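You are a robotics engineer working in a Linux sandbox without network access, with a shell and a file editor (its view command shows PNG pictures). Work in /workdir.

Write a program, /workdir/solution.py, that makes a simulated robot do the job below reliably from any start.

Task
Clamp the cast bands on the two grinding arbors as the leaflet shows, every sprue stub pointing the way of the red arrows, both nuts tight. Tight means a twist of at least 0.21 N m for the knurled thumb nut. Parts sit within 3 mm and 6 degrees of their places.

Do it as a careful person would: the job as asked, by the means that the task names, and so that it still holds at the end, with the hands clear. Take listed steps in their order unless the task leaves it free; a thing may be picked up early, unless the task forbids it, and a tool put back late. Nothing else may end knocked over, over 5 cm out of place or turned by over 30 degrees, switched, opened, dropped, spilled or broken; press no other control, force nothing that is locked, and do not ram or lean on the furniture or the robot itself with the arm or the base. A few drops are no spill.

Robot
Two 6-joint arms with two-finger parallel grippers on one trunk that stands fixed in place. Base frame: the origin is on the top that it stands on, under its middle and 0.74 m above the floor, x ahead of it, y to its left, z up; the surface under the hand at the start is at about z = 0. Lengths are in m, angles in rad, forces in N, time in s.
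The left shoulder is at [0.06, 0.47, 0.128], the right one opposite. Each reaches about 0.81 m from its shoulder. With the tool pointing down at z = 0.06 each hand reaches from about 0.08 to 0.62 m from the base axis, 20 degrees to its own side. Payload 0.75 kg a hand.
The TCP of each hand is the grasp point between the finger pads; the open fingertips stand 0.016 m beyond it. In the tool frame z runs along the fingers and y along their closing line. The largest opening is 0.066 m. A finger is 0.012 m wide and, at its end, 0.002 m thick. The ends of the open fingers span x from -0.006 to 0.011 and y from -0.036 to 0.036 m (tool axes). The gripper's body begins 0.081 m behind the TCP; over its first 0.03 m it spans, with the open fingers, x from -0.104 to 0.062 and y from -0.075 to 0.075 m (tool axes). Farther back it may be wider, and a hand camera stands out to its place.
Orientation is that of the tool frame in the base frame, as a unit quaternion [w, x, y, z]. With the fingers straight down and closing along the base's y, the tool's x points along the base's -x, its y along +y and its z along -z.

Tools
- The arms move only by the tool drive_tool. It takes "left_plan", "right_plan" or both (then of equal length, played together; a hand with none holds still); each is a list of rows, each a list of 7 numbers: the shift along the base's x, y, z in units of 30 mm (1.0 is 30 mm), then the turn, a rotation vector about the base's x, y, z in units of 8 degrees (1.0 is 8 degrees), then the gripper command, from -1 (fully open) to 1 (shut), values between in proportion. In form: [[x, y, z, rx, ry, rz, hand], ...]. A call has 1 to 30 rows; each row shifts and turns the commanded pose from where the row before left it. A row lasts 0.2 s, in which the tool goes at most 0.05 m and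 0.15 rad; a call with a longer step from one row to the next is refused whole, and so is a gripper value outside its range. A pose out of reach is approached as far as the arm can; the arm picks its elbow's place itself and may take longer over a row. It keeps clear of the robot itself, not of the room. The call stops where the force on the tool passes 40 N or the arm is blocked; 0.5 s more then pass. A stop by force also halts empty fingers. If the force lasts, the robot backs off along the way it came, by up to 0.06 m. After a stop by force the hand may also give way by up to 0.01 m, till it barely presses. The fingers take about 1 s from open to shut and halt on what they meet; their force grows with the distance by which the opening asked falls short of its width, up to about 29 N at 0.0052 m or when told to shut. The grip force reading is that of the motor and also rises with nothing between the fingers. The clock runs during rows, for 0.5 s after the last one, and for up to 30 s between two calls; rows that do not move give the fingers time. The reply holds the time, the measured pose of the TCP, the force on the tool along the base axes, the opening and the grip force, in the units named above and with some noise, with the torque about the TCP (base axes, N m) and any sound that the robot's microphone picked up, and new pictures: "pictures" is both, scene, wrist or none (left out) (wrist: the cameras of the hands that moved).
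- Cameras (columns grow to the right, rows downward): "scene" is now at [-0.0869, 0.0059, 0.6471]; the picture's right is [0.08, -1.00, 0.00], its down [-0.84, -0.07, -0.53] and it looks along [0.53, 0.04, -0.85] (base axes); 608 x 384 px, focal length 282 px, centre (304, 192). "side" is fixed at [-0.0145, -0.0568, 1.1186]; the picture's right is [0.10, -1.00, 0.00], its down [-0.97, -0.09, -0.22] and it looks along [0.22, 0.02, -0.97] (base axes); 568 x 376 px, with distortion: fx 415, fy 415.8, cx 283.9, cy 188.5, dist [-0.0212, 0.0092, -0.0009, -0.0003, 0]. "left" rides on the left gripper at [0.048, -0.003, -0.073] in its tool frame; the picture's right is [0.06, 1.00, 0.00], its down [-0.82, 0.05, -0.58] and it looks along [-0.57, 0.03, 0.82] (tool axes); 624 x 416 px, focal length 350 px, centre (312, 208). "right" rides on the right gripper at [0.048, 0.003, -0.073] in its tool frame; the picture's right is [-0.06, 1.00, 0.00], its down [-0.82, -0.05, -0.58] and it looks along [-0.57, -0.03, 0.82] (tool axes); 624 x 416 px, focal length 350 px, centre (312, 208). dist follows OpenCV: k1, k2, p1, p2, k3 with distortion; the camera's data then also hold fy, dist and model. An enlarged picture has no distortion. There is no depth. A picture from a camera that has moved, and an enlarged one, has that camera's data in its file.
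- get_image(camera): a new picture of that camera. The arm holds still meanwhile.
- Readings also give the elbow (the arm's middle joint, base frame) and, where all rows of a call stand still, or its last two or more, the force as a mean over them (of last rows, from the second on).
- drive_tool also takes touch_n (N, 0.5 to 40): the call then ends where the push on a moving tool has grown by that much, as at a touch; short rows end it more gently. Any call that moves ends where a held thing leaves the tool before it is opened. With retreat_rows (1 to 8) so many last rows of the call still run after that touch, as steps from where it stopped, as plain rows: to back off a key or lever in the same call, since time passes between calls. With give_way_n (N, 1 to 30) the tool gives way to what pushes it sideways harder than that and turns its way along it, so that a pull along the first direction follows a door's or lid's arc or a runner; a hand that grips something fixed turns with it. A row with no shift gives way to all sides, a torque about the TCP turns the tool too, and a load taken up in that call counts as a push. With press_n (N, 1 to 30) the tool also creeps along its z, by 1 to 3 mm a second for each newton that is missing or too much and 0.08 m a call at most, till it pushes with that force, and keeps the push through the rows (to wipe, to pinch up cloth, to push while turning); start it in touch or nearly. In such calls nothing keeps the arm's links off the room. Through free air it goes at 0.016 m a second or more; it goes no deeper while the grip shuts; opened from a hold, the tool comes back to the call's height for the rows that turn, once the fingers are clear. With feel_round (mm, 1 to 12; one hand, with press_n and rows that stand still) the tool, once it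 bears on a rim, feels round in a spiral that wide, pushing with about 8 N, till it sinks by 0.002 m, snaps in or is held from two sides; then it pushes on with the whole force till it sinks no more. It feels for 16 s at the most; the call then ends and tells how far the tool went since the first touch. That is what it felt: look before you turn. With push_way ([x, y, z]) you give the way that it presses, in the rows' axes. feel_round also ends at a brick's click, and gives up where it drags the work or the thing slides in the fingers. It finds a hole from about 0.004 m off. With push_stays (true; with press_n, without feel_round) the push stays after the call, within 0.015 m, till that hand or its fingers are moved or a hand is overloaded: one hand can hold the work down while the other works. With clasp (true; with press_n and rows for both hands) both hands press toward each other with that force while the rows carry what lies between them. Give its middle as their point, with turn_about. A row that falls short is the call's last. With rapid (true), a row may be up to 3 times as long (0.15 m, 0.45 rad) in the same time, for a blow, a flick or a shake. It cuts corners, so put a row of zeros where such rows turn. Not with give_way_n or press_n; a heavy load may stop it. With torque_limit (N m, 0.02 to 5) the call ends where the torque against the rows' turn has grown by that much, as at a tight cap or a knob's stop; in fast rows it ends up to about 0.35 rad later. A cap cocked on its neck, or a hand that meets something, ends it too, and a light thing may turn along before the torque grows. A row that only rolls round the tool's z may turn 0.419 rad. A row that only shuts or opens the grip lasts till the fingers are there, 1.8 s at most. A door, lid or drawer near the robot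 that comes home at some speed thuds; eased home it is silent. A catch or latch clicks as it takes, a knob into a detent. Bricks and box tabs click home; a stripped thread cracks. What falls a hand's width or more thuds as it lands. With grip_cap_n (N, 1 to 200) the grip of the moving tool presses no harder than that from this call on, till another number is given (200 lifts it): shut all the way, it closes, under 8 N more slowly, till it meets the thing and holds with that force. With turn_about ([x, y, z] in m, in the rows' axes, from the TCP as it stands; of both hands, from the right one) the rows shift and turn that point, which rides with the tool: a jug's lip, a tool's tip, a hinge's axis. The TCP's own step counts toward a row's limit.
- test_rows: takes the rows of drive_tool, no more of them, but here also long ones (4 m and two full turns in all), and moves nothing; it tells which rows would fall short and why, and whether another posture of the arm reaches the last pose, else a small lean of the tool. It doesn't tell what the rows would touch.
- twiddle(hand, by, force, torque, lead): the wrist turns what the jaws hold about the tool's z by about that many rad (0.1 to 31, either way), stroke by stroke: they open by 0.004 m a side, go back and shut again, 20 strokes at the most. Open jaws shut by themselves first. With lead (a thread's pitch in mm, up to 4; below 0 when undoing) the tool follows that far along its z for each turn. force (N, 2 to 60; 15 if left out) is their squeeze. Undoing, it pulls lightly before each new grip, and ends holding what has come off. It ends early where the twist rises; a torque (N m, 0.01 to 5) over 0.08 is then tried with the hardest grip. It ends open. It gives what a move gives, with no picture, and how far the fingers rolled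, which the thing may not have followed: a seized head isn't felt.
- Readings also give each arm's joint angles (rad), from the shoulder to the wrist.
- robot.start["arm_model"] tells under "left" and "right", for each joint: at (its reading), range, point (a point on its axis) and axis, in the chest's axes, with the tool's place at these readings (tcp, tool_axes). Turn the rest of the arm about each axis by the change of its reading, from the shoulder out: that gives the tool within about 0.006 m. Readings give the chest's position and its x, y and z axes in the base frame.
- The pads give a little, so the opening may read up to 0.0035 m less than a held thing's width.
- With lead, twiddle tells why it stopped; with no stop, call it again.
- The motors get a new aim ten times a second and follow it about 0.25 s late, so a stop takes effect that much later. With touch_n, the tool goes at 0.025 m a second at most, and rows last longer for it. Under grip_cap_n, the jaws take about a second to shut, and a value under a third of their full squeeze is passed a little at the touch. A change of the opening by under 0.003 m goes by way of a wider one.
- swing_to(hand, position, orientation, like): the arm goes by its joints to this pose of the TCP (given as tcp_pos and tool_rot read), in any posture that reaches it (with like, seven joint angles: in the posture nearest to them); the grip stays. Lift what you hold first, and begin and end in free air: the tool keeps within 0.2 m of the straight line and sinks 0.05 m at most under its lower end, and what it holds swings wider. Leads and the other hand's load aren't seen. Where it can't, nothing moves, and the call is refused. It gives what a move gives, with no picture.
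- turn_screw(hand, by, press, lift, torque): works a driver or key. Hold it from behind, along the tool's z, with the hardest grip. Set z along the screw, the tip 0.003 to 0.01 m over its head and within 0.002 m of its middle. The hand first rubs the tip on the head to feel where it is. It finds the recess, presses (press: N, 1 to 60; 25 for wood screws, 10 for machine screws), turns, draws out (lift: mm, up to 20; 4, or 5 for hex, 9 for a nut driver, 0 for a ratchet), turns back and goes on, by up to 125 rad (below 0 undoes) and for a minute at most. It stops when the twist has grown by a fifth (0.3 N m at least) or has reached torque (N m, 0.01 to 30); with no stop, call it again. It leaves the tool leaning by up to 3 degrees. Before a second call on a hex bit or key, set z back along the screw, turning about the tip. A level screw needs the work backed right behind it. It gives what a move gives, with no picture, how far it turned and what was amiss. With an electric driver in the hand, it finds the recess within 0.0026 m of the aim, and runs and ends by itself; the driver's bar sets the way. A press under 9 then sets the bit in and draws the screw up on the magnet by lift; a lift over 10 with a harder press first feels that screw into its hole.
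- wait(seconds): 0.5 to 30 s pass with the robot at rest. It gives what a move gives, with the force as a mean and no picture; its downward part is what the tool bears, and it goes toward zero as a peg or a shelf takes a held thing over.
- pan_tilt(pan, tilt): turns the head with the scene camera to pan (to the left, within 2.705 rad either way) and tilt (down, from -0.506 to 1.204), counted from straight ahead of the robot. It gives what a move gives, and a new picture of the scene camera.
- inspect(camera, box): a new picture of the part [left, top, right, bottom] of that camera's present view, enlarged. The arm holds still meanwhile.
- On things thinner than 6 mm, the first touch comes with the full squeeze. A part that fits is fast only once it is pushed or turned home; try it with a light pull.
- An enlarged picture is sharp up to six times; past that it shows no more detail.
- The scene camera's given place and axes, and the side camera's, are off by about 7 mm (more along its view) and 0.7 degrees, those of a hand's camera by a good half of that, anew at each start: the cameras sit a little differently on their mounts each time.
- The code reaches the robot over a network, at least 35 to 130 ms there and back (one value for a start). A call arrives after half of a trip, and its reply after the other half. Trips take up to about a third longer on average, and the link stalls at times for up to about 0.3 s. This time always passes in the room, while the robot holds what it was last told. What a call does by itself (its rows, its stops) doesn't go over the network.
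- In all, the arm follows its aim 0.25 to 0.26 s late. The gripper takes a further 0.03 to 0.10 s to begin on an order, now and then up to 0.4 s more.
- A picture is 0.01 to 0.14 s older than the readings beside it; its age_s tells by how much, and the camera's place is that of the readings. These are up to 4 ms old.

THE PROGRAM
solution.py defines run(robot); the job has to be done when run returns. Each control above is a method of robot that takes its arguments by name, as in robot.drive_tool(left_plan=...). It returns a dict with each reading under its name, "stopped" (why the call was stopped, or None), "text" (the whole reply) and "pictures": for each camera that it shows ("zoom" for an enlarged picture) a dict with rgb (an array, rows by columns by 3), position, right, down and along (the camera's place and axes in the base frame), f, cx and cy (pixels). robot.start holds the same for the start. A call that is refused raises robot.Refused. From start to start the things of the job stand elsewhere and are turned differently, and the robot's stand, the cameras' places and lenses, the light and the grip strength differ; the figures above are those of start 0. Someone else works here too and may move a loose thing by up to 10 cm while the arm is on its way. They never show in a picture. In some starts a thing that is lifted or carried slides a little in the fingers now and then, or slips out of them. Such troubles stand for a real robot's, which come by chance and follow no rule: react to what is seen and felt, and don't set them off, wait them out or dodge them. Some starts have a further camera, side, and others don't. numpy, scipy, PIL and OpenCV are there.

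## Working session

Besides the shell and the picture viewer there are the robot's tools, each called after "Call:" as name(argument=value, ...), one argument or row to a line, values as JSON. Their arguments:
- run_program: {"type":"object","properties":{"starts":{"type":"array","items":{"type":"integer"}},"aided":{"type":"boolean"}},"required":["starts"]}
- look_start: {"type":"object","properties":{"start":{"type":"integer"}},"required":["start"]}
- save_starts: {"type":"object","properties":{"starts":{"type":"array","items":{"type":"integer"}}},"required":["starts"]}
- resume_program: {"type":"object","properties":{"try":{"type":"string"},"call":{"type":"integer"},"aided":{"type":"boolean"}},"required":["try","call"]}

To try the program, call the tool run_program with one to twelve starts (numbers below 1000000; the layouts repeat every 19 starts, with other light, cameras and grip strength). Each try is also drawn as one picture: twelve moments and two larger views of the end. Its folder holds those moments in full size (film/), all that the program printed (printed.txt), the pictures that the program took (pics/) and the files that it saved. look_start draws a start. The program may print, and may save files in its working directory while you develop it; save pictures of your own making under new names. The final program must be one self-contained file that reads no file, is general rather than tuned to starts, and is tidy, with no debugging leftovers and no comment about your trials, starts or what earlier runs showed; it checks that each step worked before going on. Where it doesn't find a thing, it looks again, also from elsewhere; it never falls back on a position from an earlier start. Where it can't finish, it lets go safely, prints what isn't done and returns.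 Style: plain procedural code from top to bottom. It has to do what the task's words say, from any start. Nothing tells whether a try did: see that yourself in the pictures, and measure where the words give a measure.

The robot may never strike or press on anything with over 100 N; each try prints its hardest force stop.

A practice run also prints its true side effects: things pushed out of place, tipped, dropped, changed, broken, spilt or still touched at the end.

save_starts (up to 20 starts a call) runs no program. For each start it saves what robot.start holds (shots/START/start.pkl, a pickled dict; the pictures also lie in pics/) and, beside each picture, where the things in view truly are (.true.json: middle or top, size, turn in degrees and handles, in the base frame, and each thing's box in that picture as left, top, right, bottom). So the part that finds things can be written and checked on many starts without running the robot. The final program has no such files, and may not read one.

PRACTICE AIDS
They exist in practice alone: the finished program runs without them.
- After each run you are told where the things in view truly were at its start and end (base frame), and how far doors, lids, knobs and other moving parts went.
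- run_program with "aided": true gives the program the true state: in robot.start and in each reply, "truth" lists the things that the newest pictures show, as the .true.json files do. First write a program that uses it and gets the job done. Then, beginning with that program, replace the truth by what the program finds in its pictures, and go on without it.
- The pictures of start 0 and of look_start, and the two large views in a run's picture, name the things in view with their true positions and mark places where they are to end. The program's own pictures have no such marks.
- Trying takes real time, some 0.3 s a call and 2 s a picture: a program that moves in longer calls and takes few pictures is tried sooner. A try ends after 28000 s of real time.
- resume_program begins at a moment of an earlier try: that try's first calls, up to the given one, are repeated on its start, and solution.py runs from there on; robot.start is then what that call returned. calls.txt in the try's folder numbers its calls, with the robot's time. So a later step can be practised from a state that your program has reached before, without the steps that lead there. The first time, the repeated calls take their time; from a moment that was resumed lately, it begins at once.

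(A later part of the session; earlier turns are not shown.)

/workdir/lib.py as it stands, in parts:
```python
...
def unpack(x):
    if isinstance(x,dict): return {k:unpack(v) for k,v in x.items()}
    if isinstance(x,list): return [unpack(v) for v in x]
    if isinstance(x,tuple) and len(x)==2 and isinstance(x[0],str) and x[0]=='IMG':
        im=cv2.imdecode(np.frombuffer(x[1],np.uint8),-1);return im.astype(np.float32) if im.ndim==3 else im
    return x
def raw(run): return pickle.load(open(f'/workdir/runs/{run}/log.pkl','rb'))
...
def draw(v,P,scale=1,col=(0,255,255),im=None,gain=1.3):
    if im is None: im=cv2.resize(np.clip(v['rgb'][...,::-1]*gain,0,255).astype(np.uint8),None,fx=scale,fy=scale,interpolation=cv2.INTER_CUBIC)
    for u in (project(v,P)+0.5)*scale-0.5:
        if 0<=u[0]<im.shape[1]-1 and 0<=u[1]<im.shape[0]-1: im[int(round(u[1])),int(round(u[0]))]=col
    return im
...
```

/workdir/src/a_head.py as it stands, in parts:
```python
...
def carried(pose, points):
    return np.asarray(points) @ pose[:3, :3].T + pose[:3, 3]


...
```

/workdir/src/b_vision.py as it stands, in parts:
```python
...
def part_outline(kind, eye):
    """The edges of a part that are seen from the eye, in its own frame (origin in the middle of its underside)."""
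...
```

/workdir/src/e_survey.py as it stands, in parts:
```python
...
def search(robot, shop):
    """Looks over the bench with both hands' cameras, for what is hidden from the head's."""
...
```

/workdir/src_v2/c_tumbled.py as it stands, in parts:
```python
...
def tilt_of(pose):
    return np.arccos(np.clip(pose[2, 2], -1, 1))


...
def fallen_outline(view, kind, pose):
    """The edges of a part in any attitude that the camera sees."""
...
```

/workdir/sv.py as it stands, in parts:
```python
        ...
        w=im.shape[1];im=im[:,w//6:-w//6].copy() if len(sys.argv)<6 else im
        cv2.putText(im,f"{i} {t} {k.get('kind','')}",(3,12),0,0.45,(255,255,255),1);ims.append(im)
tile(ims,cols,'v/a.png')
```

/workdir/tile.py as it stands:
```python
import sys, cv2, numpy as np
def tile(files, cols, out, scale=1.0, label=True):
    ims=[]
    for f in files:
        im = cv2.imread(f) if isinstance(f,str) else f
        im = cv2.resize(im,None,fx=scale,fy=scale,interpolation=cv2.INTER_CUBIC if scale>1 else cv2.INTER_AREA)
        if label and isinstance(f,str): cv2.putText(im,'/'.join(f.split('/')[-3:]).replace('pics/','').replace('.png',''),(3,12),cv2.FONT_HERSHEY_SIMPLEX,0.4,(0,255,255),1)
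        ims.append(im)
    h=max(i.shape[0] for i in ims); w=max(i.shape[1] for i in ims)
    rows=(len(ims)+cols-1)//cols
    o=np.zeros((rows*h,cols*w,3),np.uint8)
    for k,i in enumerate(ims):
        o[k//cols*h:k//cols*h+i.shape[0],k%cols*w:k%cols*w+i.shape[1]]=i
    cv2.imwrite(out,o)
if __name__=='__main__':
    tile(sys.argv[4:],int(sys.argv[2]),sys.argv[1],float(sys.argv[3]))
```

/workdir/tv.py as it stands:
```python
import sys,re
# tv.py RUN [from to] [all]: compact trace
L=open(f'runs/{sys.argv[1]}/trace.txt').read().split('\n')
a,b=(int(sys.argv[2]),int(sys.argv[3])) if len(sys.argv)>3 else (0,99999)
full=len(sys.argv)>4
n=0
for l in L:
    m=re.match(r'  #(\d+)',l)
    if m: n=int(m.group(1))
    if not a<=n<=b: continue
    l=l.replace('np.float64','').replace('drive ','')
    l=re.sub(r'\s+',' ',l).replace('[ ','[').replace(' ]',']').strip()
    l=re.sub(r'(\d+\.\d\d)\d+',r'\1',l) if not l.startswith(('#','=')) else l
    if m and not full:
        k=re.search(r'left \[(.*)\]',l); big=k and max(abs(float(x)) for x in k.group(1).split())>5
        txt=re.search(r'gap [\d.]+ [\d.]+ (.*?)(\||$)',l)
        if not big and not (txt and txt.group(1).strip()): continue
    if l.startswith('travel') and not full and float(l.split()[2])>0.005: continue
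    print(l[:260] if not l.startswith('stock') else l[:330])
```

```bash
cd /workdir && for s in 1 17 15; do echo "## $s"; python3 tv.py 019_start$s | grep -B7 -A12 JAM | cut -c1-200; done; grep -h -B1 RESYNC runs/019_start{4,14,15,16,19}/trace.txt | tr -s ' ' | cut -c1-200
```

```text
## 1
upright rose band [339.36 -271.34 19.15] score 0.73 sup 0.78
fallen [338.44 -270.93 18.97] tilt 19.81 -35.05 foot 12.47 score 0.55 sup 0.66
stub -125.50 0.49
plan [54.50 0.18] 0.01 0.01 0.02
upright rose band [338.34 -270.85 22.79] score 0.95 sup 0.97
stub -124.00 0.77
held [3.35 0.03 17.00] change [-0.2 0. -0.5 0.1 0.7 -0.] [(0.97), (0.97)]
JAM [2.36 -1.90 -3.02 -0.45 3.52]
held [3.46 0.05 16.80] change [0.1 0. -0.2 -0. 0.1 0.] [(0.97), (0.94)]
placed [-2. 0.4 1.5 -0. 0.4 -0.5] sup 0.92 tint 0.90 stub 0.58
===== yellow band right [0.261 -0.301 0.021] attempt 0
upright yellow band [263.22 -301.43 18.5] score 0.81 sup 0.85
stub -147.51 0.70
plan [22.49 -9.81] 0.01 0.01 0.02
upright yellow band [261.99 -301.25 21.86] score 0.83 sup 0.96
stub -148.01 0.77
held [2.35 0.00 14.86] change [-1.3 -0. -1.6 0.4 0.5 -0.] [(0.61), (0.93)]
#78 103.2 r F [3.5, 5.2, -1.4] T 0.13 gap 0.0235 32.8 | to [261.6 -86.1 107.1 -10.1 0.] left [-0.5 0.1 6.6 -0.1 -0.]
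placed [-0.9 0. 1.8 -0.2 -0.4 1.] sup 0.93 tint 0.87 stub 0.84
===== black spacer right [0.281 -0.25 0.021] attempt 0
upright black spacer [282.90 -250.80 22.65] score 0.65 sup 0.78
fallen [282.91 -250.84 25.34] tilt 3.79 172.71 foot 21.68 score 0.46 sup 0.88
plan [30.00 30.] 0.01 0.01 0.02
upright black spacer [282.49 -250.25 22.57] score 0.89 sup 0.92
held [2.49 0.07 16.55] change [-0.5 0.1 -0.2 -0.6 0.6 0.] [(1.0), (1.0)]
JAM [2.17 -2.26 -3.52 -6.92 5.33]
held [2.63 0.08 16.31] change [0.1 0. -0.2 -0.3 0.2 0.] [(0.99), (0.99)]
placed [-1.6 0.8 1. -0.1 0.4 -0.] sup 0.93 tint 0.72 stub 1
===== blue spacer right [0.357 -0.221 0.021] attempt 0
upright blue spacer [356.85 -220.94 23.32] score 0.98 sup 0.92
plan [0. 0.] 0.01 0.03 0.02
upright blue spacer [356.93 -220.52 22.90] score 0.96 sup 0.98
held [2.32 0.02 17.32] change [-0.3 0. 0.1 -0.3 0.2 0.] [(0.99), (0.99)]
placed [-0.5 0.1 0.3 0. -0.4 0.] sup 0.90 tint 0.86 stub 1
===== rose band left [0.116 0.184 0.021] attempt 0
upright rose band [118.11 183.03 23.5] score 0.83 sup 0.97
stub -17.50 0.71
plan [-7.50 -169.81] 0.01 0.01 0.02
## 17
placed [-1.4 -0. 2.2 0.4 0.2 -0.] sup 0.85 tint 0.96 stub 1
===== bar right [0.348 -0.062 0.014] attempt 0
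upright bar [350.82 -64.91 13.27] score 0.6 sup 0.95
plan [-89.58 -90.71] 0.00 0.01 0.00
upright bar [349.83 -56.33 12.30] score 0.42 sup 0.65
fallen [349.95 -65.53 16.32] tilt 0.96 -127.15 foot 11.38 score 0.29 sup 1.0
held [1.80 -0.15 17.70] change [-0.6 -0.1 -0.3 -0. -0.1 0.3] [(0.67), (0.12)]
JAM [-0.04 -0.32 -4.97 2.49 -1.84]
held [1.40 -0.13 17.93] change [-0.4 0. 0.2 0. 0. -0.1] [(0.66), (0.62)]
JAM [0.49 -0.95 -4.06 1.51 -2.72]
held [1.34 -0.12 17.94] change [-0.1 0. 0. 0. 0.1 -0.] [(0.67), (0.61)]
JAM [-0.45 -0.58 -4.74 -3.63 -1.83]
free [160. -40. 0.] 0.05
===== bar right [0.1605 -0.0393 0.] attempt 1
upright bar [161.96 -47.49 1.47] score 0.65 sup 0.93
plan [-89.85 -90.71] 0.00 0.02 0.00
upright bar [161.03 -47.07 1.03] score 0.65 sup 0.92
held [1.98 -0.08 19.18] change [-1.3 -0.1 1.2 -0.1 -0.2 0.] [(0.86), (0.25)]
placed [0.7 -0.5 -0.9 -0.2 0.1 0.] sup 0.86 tint 0.91 stub 1
===== nut right [0.197 -0.348 0.] attempt 0
upright nut [199.27 -351.08 2.40] score 0.79 sup 0.98
plan [0. 0.] 0.01 0.01 0.03
upright nut [198.42 -349.95 1.11] score 0.73 sup 0.85
held [-0.28 -0.20 21.30] change [0.1 -0.2 -1.2 -0.2 -1.2 -0.] [(0.53), (0.59)]
## 15
fallen [189.02 213.94 27.85] tilt 2.05 -176.24 foot 24.13 score 0.62 sup 0.75
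stub 59.00 0.74
plan [-111.00 9.99] 0.01 0.01 0.02
upright yellow band [188.91 212.46 23.5] score 0.81 sup 0.96
stub 59.49 0.73
#72 103.3 l F [-3.7, 14.6, -4.0] T -0.06 gap 0.0236 32.8 | to [208.5 -29.9 118. 10. 0.] left [0.8 -0.3 -5.2 0. -0.1]
held [2.02 -0.16 15.68] change [0.3 -0.2 -0.6 -0.1 -0.1 0.5] [(0.96), (0.96)]
JAM [0.37 -0.38 -3.76 -0.30 -2.65]
held [2.17 -0.16 15.48] change [0.2 -0. -0.2 -0. 0.5 -0.] [(0.96), (0.96)]
placed [-0.3 0.6 0.7 0. -0.1 -0.5] sup 0.95 tint 0.88 stub 0.88
===== black spacer left [0.218 0.168 0.021] attempt 0
upright black spacer [217.67 167.57 23.5] score 0.78 sup 0.75
fallen [217.11 167.49 28.48] tilt 3.43 -178.72 foot 24.87 score 0.54 sup 0.83
plan [0. 0.] 0.01 0.03 0.02
upright black spacer [217.33 166.95 23.5] score 0.83 sup 0.84
held [2.81 -0.15 17.13] change [0.3 -0.1 -0.3 -0.2 0.7 0.] [(0.95), (0.98)]
placed [-0.1 0.3 1.1 0.1 0.4 0.] sup 0.92 tint 0.33 stub 1
===== blue spacer left [0.137 0.183 0.021] attempt 0
upright blue spacer [137.40 182.01 23.5] score 0.97 sup 0.84
plan [0.00 0.] 0.01 0.01 0.02
 #373 509.9 drive r F [-5.0, -5.6, -0.8] T 0.07 gap 0.0382 0.1 | to [416. -52. 118. -85. 0.] left [-1.1 -1.9 -7.1 -0.1 -0.4]
RESYNC [ -0.8855 -29.521 81.9621 0. -43.1516 0.1693]
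--
 #387 523.8 drive r F [-8.8, -10.6, -3.5] T 0.04 gap 0.025 31.9 | to [419.9 -56.8 118. -84.7 0. ] left [ 1.1 1.6 1.7 -0.5 0.1]
RESYNC [ -0.3119 18.1627 -40.797 0.0072 19.733 0.1294]
--
 #420 562.0 drive r F [-8.3, -17.7, -4.5] T 0.0 gap 0.0261 32.5 | to [303.9 -1.8 118. 0. 0. ] left [ 1.1 2. -2.7 -0.3 0.3]
RESYNC [ -0.1855 24.7142 -35.9226 0. 21.2916 4.267 ]
--
 #566 782.6 drive r F [5.2, 12.8, 0.1] T 0.08 gap 0.0384 0.1 | to [238.9 -0.9 118. -0.8 0. ] left [ 0.5 0.6 3.8 -0.3 0.9]
RESYNC [ -3.1019 27.6722 -60.2457 4.9595 59.3756 1.5304]
--
 #633 878.3 drive r F [4.8, 11.4, -1.1] T -0.11 gap 0.039 0.1 | to [267.7 -85.3 87. 229.9 0. ] left [ 1. 0.8 6.2 -0.2 -0.2]
RESYNC [ -0.32 0.1026 -21.7221 0. 25.0217 4.2511]
--
 #80 113.6 drive l F [-3.7, 20.6, -4.4] T -0.05 gap 0.0374 0.2 | to [182.2 -71. 118. 20.5 0. ] left [ 0.3 -0. -1.4 0. 0.1]
RESYNC [ 0. 14.3613 -22.2753 0. 16.8404 0. ]
--
 #126 172.6 drive l F [-2.7, 21.0, -4.9] T -0.13 gap 0.0228 28.9 | to [144.1 -72.5 118. 20. 0. ] left [-2.2 0.1 -4.3 -0.2 0. ]
RESYNC [ 3.642 -5.4133 24.548 0.1292 -18.0505 -0.6025]
--
 #128 174.1 drive l F [-1.1, 4.3, 0.1] T 0.11 gap 0.0228 29.0 | to [181.7 -71.2 108.6 20. 0. ] left [-0.2 -0.4 -2.9 -0.1 0.1]
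RESYNC [ -0.6347 21.6846 -30.6284 2. 22.8519 -2.8746]
--
 #137 189.1 drive l F [7.7, -2.5, 1.2] T 0.11 gap 0.0362 0.1 | to [330. 430. 170. 0. 0.] left [ 3.4 0.2 3.6 -0. 0.5]
RESYNC [-11.9473 13.7218 -25.3577 10.5605 18.1472 -14.3619]
--
 #211 274.3 drive r F [-0.9, -5.0, -5.4] T 0.01 gap 0.0331 0.1 | to [174.6 52.9 118. 20.1 0. ] left [ 0.8 1.6 8.8 -0. -0.5]
RESYNC [ 0.5939 -1.1412 -27.5448 -2.2297 18.4757 0. ]
--
 #77 114.1 drive l F [-0.9, 22.1, -6.1] T 0.09 gap 0.036 0.1 | to [ 67.4 -80.3 118. -39.8 0. ] left [ 0.4 1.8 -0.1 -0. -0.1]
RESYNC [ -1.0313 -17.6243 32.99 0.2196 -18.753 0. ]
--
 #121 175.3 drive r F [-6.1, -8.9, -2.4] T 0.09 gap 0.0331 0.1 | to [ 318. -127. 118. 0. 0.] left [-1.8 -1.7 -2.3 -0. -0. ]
RESYNC [ -0.3175 -9.5934 22.4731 2.5246 -17.2109 -0.6039]
--
 #130 181.8 drive r F [-0.2, 2.2, 4.1] T -0.04 gap 0.0361 0.1 | to [ 322.5 -128.4 24.2 0. 0. ] left [ 2.1 2.3 5.2 -0.1 -0. ]
RESYNC [ -0.1207 0.3442 -20.696 -0.4377 19.7469 0. ]
```

```bash
cd /workdir && cat > sv2.py <<'E'
from lib import *
import sys
# sv2.py RUN kind tags cols scale [from to]
L=raw(sys.argv[1]);kind=sys.argv[2].replace('_',' ');tags=sys.argv[3].split(',');cols=int(sys.argv[4]);sc=float(sys.argv[5]);ims=[]
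for i,(t,k) in enumerate(L):
    if t in tags and 'view' in k and kind in (k.get('kind'),'all'):
        v=unpack(k['view']);im=draw(v,np.zeros((0,3)),sc,gain=1.5)
        if k.get('T') is not None:
            T=k['T'];o=part_outline(k['kind'],carried(np.linalg.inv(T),v['pose'][:3,3])) if tilt_of(T)<0.2 else fallen_outline(v,k['kind'],T)
            im=draw(v,carried(T,o[:,:3]),sc,im=im)
        cv2.putText(im,f"{i} {t} {k.get('kind','')}",(3,12),0,0.45,(255,255,255),1);ims.append(im)
if len(sys.argv)>6: ims=ims[int(sys.argv[6]):int(sys.argv[7])]
print(len(ims));tile(ims,cols,'v/a.png')
E
rm -f v/*.png; python3 sv2.py 019_start17 bar locate,held,placed 3 0.9
```

```text
9
```

View /workdir/v/a.png

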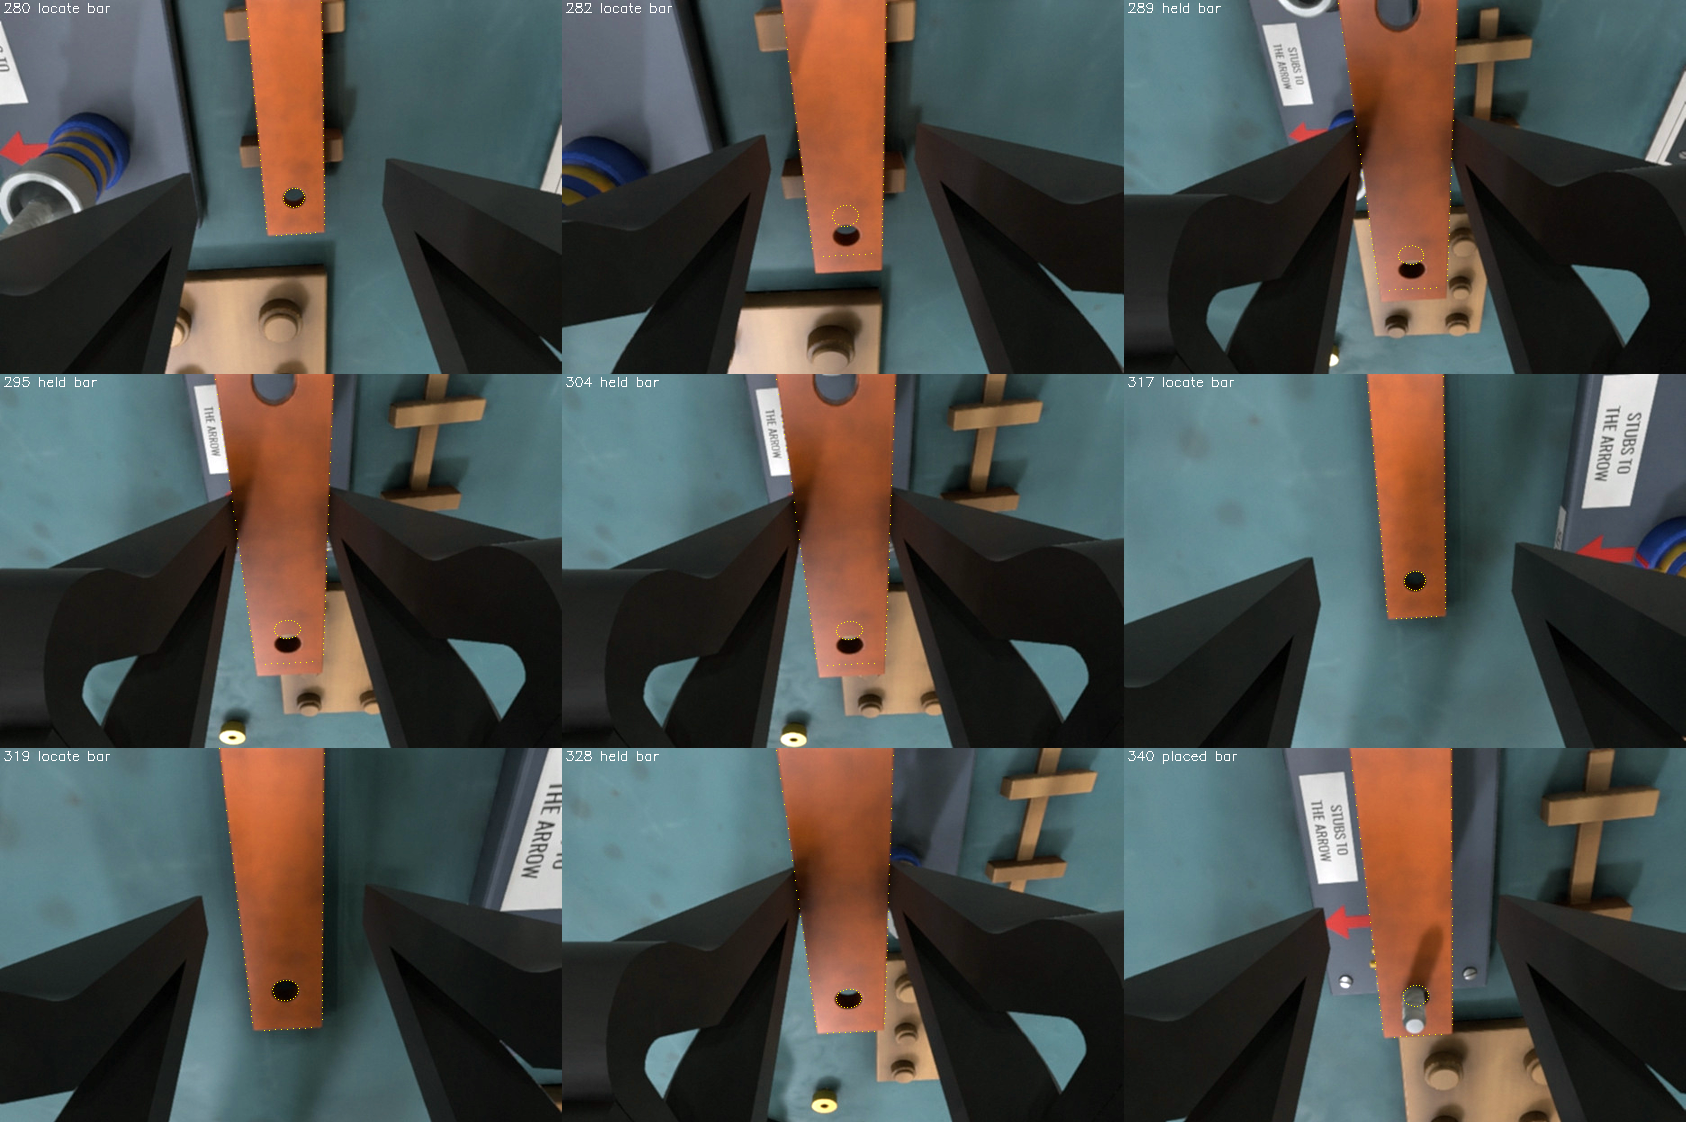

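```bash
cd /workdir && cat > st1.py <<'E'
import re,sys,numpy as np
for run in sys.argv[1:]:
    L=open(f'runs/{run}/trace.txt').read().split('\n');R=[];cur=None
    for l in L:
        if l.startswith('====='): w=l.split('[')[0].split();kind=' '.join(w[1:-1]);hand=w[-1][0];cur=None
        if l.startswith('held'): cur=dict(kind=kind,hand=hand,g=[],p='');R.append(cur)
        m=re.search(r'gap ([\d.]+) ([\d.]+).*to \[(.*?)\] left \[(.*?)\]',l)
        if m and cur is not None and float(m[2])>5 and not cur['p']:
            to=np.array(m[3].split(),float);lf=np.array(m[4].split(),float)
            if to[2]<(96 if kind in('nut','bar') else 68): cur['g'].append((to,lf))
        if l.startswith('placed') and cur is not None and not cur['p']: cur['p']=' '.join(l.split('[')[1].split()[:2])
        if l.startswith('JAM') and cur is not None: cur['p']='JAM'
        if l.startswith('span') and cur is not None: cur['g']=cur['g'][:];cur['keep']=len(cur['g'])
    print(run)
    for c in sorted(R,key=lambda c:(c['hand'],c['g'][0][0][1] if c['g'] else 0)):
        g=c['g'][:c.get('keep',9)]
        if g: print('  ',c['hand'],'%-7s y%4d yaw%5d'%(c['kind'][:7],g[0][0][1],g[0][0][3]),' '.join('(%.1f %.1f %.1f)'%(-l[0],-l[1],-l[2]) for t,l in g[:2]),'|',c['p'])
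E
python3 st1.py 019_start1 019_start4 019_start14 019_start17
```

```text
019_start1
   l rose ba y  -2 yaw -169 (-0.2 -0.5 1.3) (-0.7 -0.8 -0.2) | -0.1 0.3
   l nut     y  -1 yaw   30 (0.0 0.5 -2.3) | -0. 0.3
   l black s y  -1 yaw    0 (-0.4 -0.2 -0.4) (-0.2 -0.7 0.2) | -0.6 0.
   l small c y  -1 yaw    0 (-0.9 0.1 -0.0) (-0.9 0.1 -0.0) | -1.1 0.4
   l rose ba y  -1 yaw   11 (-0.7 0.3 0.5) (-0.6 -0.1 0.8) | -0.4 0.9
   r yellow  y -86 yaw  -10 (-1.5 0.7 -0.2) (-0.8 1.0 1.0) | -0.9 0.
   r blue sp y -85 yaw    0 (-1.0 1.2 -0.2) (-1.0 2.1 0.2) | -0.5 0.1
   r yellow  y -85 yaw  180 (-0.4 1.1 0.2) (-0.4 1.0 0.6) | -0.8 -0.2
   r nut     y -85 yaw    0 (-0.8 1.0 1.5) | -0.5 0.3
   r yellow  y -85 yaw   10 (-1.1 1.2 -0.3) (-1.3 0.7 0.8) | -1. 0.3
   r blue sp y -84 yaw   40 (-0.9 0.6 -0.2) (-1.0 0.4 0.7) | -0.3 -0.1
   r large c y -84 yaw   40 (-1.5 0.4 0.1) (-0.9 0.6 0.1) | -1.7 -0.2
   r bar     y -41 yaw   90 (-0.0 0.7 1.9) (-0.5 0.8 0.3) | -0.5 0.1
   r rose ba y  -1 yaw    0 (-2.4 2.0 1.6) (-2.3 2.1 2.8) | -2. 0.4
   r rose ba y  -1 yaw    0 (-2.4 1.9 3.0) | JAM
   r black s y   0 yaw   30 (-2.2 2.3 3.5) | JAM
   r black s y   0 yaw   30 (-1.7 1.4 2.1) (-1.7 1.4 0.2) | -1.6 0.8
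019_start4
   l rose ba y  -2 yaw  -17 (0.4 0.6 -0.2) (0.2 -0.5 0.3) | 0.1 -0.6
   l rose ba y  -1 yaw   -1 (-0.2 -0.9 -0.7) (-0.4 -0.4 -0.2) | -0.2 -0.9
   l black s y  -1 yaw    0 (0.0 -0.0 1.7) (-0.3 -0.1 1.3) | -0.3 -0.6
   l small c y  -1 yaw    0 (-0.2 0.3 0.5) (-0.7 -1.2 0.5) | -1.2 -1.1
   r yellow  y -86 yaw  -11 (0.6 -0.5 -1.0) (-0.7 -0.0 0.1) | -1. -0.4
   r nut     y -85 yaw    0 (0.4 1.0 5.2) | JAM
   r yellow  y -85 yaw   -1 (0.8 -0.5 0.6) (0.7 -0.7 1.4) | -0.9 -0.7
   r blue sp y -85 yaw    0 (-0.2 -0.3 -0.5) (1.2 -0.3 0.7) | -0.3 -0.3
   r large c y -85 yaw    0 (-0.6 -0.1 0.0) (0.8 -0.2 0.6) | -1.4 -0.5
   r nut     y -85 yaw    0 (0.2 -0.2 -0.1) (0.1 -0.5 -0.9) | -0.3 -0.3
   r blue sp y -84 yaw   20 (-0.2 -0.7 -0.8) (-0.3 -0.3 0.3) | -0.8 -0.1
   r yellow  y -84 yaw  165 (0.4 -0.1 -0.2) (0.2 -0.4 -0.1) | -0.9 -0.2
   r bar     y -44 yaw  -90 (-0.7 -0.4 -1.8) | -1.8 0.9
   r rose ba y  -1 yaw    0 (0.4 -0.4 -0.5) (0.3 -0.6 -0.2) | -1.2 -0.7
   r nut     y  -1 yaw    0 (-0.2 -1.1 -1.0) | -0.9 -0.7
   r black s y   0 yaw   30 (0.3 -0.3 0.8) (0.3 -0.7 -0.4) | -1.1 -0.9
019_start14
   l blue sp y -71 yaw   20 (0.0 0.1 -2.6) (-0.0 0.4 -3.1) | 0.1 0.6
   l yellow  y -70 yaw   20 (0.4 0.1 1.6) (0.5 -0.4 2.8) | 1. 0.6
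   l rose ba y  10 yaw -165 (0.1 -0.4 0.7) (0.5 0.0 -0.7) | -0.2 -1.2
   l rose ba y  11 yaw  -13 (-1.2 -0.4 -0.6) (-1.1 -0.7 0.6) | 0.2 -1.2
   l small c y  11 yaw    0 (-0.9 0.0 1.8) (-0.7 -0.9 1.6) | -0.9 -1.1
   l nut     y  11 yaw   40 (-0.5 -0.3 0.7) | -0.2 -1.2
   l black s y  13 yaw   30 (-0.6 -1.2 1.5) (-1.1 -0.6 0.8) | 0.2 -1.
   r yellow  y -72 yaw  -10 (0.0 -0.6 0.0) (0.2 -0.1 1.1) | -0.9 0.8
   r blue sp y -72 yaw    0 (-0.3 0.5 0.8) (-0.5 0.3 -0.7) | -1. 0.2
   r large c y -72 yaw    0 (-0.3 0.1 0.2) (-0.4 -0.1 -0.3) | -1.8 0.7
   r nut     y -72 yaw    0 (-1.1 0.2 1.0) | -0.7 0.3
   r yellow  y -71 yaw   15 (0.1 0.1 -1.3) (0.1 0.3 -0.1) | -1. 0.9
   r bar     y -31 yaw  -89 (0.6 -0.3 -0.8) (0.6 -0.1 -1.1) | 0.7 1.3
   r black s y  11 yaw    0 (0.9 -0.6 1.0) (0.3 -1.1 0.2) | -0.1 -0.2
   r rose ba y  12 yaw    0 (-0.2 -0.5 0.7) (-0.5 -0.3 -0.0) | -0.9 0.
019_start17
   l rose ba y   0 yaw -168 (-0.7 -0.3 0.4) (-0.3 -1.0 1.5) | 0. -1.1
   l black s y   1 yaw    0 (-0.7 -0.7 0.1) (-0.4 -0.2 1.1) | 0.4 -0.9
   l rose ba y   1 yaw    0 (-1.2 -0.2 0.3) (-0.6 -0.3 -0.2) | -0.2 -0.7
   l small c y   1 yaw    0 (-0.8 -0.0 -0.8) (-0.9 -1.0 -0.7) | -1.4 -0.8
   r yellow  y -82 yaw  -11 (-1.4 0.7 0.8) (-1.3 0.8 1.1) | -0.5 -0.3
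   r yellow  y -82 yaw   -1 (-0.7 0.5 1.0) (-0.6 0.8 1.8) | -0.8 0.1
   r blue sp y -82 yaw    0 (-0.6 1.3 -0.4) (-0.6 0.6 -0.7) | -0.3 0.
   r yellow  y -82 yaw    0 (-0.9 0.4 0.7) (-0.1 0.8 1.4) | -0.5 -0.2
   r large c y -82 yaw    0 (-0.8 0.1 -0.0) (-1.0 0.6 -0.4) | -1.4 -0.
   r nut     y -82 yaw   50 (-0.2 -0.2 -0.6) | -0.1 -0.1
   r blue sp y -81 yaw   30 (-1.0 0.9 0.4) (-1.1 0.6 -0.1) | -0.1 -0.2
   r bar     y -42 yaw  -90 (-0.8 -0.3 -1.2) (0.6 0.0 0.0) | 0.7 -0.5
   r bar     y -42 yaw  -90 (0.0 0.3 5.0) | JAM
   r bar     y -42 yaw  -90 (-0.5 1.0 4.1) | JAM
   r bar     y -42 yaw  -90 (0.5 0.6 4.7) | JAM
   r black s y   1 yaw    0 (-0.6 0.5 1.9) (-1.5 1.1 2.2) | -1.1 -0.2
   r rose ba y   1 yaw   -1 (-1.5 0.7 2.1) (-1.4 0.1 1.2) | -1.4 -0.1
   r nut     y   1 yaw    0 (-2.4 0.3 0.1) | -1. -0.4
```

```bash
cd /workdir && grep -n -B2 "left the\|leaves\|slip\|thud" runs/01[0-7]_*/trace.txt | tr -s ' ' | cut -c1-330 | head -40; grep -h "^held" runs/01[4-9]_*/trace.txt | python3 -c "
import sys,re,numpy as np
for l in sys.stdin:
    m=re.search(r'change \[(.*?)\]',l)
    if m:
        c=np.array(m[1].split(),float)
        if abs(c[:3]).max()>2.5 or abs(c[3:]).max()>5: print(re.sub(r'\s+',' ',l.replace('np.float64',''))[:150])
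"
```

```text
runs/016_start1/trace.txt-470- #389 517.8 drive l F [4.4, -2.2, 4.9] T 0.12 gap 0.0256 33.2 
runs/016_start1/trace.txt-471- #390 519.4 drive l F [0.2, 0.1, -6.8] T 0.12 gap 0.0256 33.1 | to [348.9 160.2 21.4 40. ] left [ 1.3 -1.3 2.5 0.6]
runs/016_start1/trace.txt:472: #391 521.5 drive l F [1.2, -0.8, 0.0] T -0.03 gap 0.0 26.0 stopped in row 6 (left hand): the held thing left the tool; the commanded pose is now the measured one | to [347.5 161.5 118. 39.4] left [ 0.6 0. 0.3 -0. ]
--
runs/016_start16/trace.txt-611- #509 760.0 drive r F [-1.0, 2.3, 6.4] T -0.11 gap 0.0262 33.0 
runs/016_start16/trace.txt-612- #510 761.6 drive r F [-1.5, -1.2, -7.3] T -0.07 gap 0.0262 33.1 | to [ 63.8 -82.5 21.7 -39.4] left [-0. -1.3 0.6 -0.1]
runs/016_start16/trace.txt:613: #511 763.6 drive r F [-0.4, -1.9, 1.3] T 0.04 gap 0.0001 24.6 stopped in row 6 (right hand): the held thing left the tool; the commanded pose is now the measured one | to [ 63.8 -81.2 118. -39.3] left [-0.8 -1.2 0.6 0. ]
--
runs/016_start18/trace.txt-419- #353 497.5 drive l F [-1.4, 0.9, 20.6] T -0.13 gap 0.0252 33.4 | to [120.4 20.8 76.4 -89.9] left [ 0.7 2.6 -15.3 -0. ]
runs/016_start18/trace.txt-420-JAM [ 0.7377 2.6114 -15.3001 -0.1052]
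runs/016_start18/trace.txt:421: #354 499.1 drive l F [0.1, -2.3, 0.9] T -0.01 gap 0.0 26.5 stopped in row 4 (left hand): the held thing left the tool; the commanded pose is now the measured one | to [120.4 20.8 112.1 -89.9] left [ 0. 1.8 0.5 -0.1]
held [ 4.2223 -0.0143 15.4586] change [ 0.7 -0. -0.8 0.1 0.2 -5.5] [(0.99), (0.99)] 
held [ 3.1236 -0.0286 18.3133] change [-0.8 -0. 0.8 0.1 -0.7 15.5] [(0.97), (0.97)] 
held [ 2.7541 0.1938 16.4898] change [ -0.4 0.2 -0.1 0.1 0.2 -19.5] [(0.97), (0.96)] 
held [-1.291 0.1986 26.3987] change [-1.7 0.2 3.7 -0.2 -2.1 -0. ] [(0.56), (0.66)] 
held [ 5.0273 0.0854 13.8419] change [ 2.4 0.1 -3.6 -0. 0.2 -1. ] [(0.84), (0.93)] 
held [ 4.2842 0.1043 17.2432] change [ 1. 0.1 -4.6 -0. 0.2 0. ] [(0.55), (0.94)] 
held [ 3.6016 0.2748 18.319 ] change [ 0.9 0.3 0.4 -0. 0.2 -11.5] [(0.93), (0.93)] 
held [ 3.9834 -0.0032 14.9613] change [ 0.4 -0. -1.9 0.3 -0.4 -21.5] [(0.94), (0.96)] 
held [ 4.4048 0.0547 18.3968] change [ 1.1 0.1 -3.5 -0.4 0. 0. ] [(0.99), (0.99)] 
held [ 5.1878 0.0515 14.0342] change [ 2.5 0.1 -2.4 -0. -9.1 -1. ] [(0.63), (0.94)] 
held [ 2.3413 0.1135 13.9006] change [-0.6 0.1 -3.1 0.7 0.4 -0. ] [(0.44), (0.86)] 
held [ 3.6252 0.1389 17.0613] change [-0.5 0.1 -0.4 0.1 0.7 11. ] [(0.91), (0.91)] 
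held [ 3.4808 -0.0153 17.093 ] change [ 0.6 -0. 0.2 -0.2 0.6 -14. ] [(0.94), (0.94)] 
held [ 2.7174 -0.0289 16.2909] change [ 0.6 -0. -0.2 -0.2 0.8 14. ] [(0.91), (0.91)] 
held [ 3.4174 0.1607 16.9496] change [ 0.5 0.2 0.3 -0.1 0.3 13.5] [(0.95), (0.94)] 
held [ 4.3196 -0.1379 15.2881] change [ 2.6 -0.1 -2.2 -0.3 0.8 0.5] [(0.99), (0.99)] 
held [ 3.078 0.053 19.6423] change [ 0. 0. 3.1 0.1 0.8 -4. ] [(0.99), (0.99)] 
held [ 3.6831 0.096 17.9488] change [ 0.9 0.1 -2.8 -0. -0.1 0. ] [(0.93), (0.96)] 
held [ 1.4295 0.0252 21.4803] change [-1. 0. 3. -0.1 0.4 0. ] [(0.84), (0.12)] 
held [ 3.6217 -0.7733 16.6662] change [ -0.7 -0. -0.4 1.3 -14.2 -1.2] [(0.7), (0.9)] 
held [ 2.1189 -0.8194 16.1571] change [ -0.8 -0. -0.9 -0.7 -14.2 -2.5] [(0.6), (0.93)] 
held [ 1.7185 -0.732 17.5417] change [ -1. 0. -0.6 0.1 -13.6 -1.4] [(0.64), (0.94)] 
held [ 1.4275 -0.7766 16.7283] change [-0.3 -0. -0.8 1. -5.9 -0.6] [(0.63), (0.75)] 
held [ 2.3386 -0.8082 15.8155] change [ -0.8 -0.1 -1.7 -0.3 -18.6 0.2] [(0.54), (0.87)] 
held [ 3.0076 -0.5906 16.9985] change [-0. 0.2 1.1 -0.1 7.4 -3. ] [(0.54), (0.7)] 
held [ 4.615 -0.5201 19.1655] change [-0.4 0.3 2.1 -0.5 8.4 -5. ] [(0.5), (0.77)] 
```

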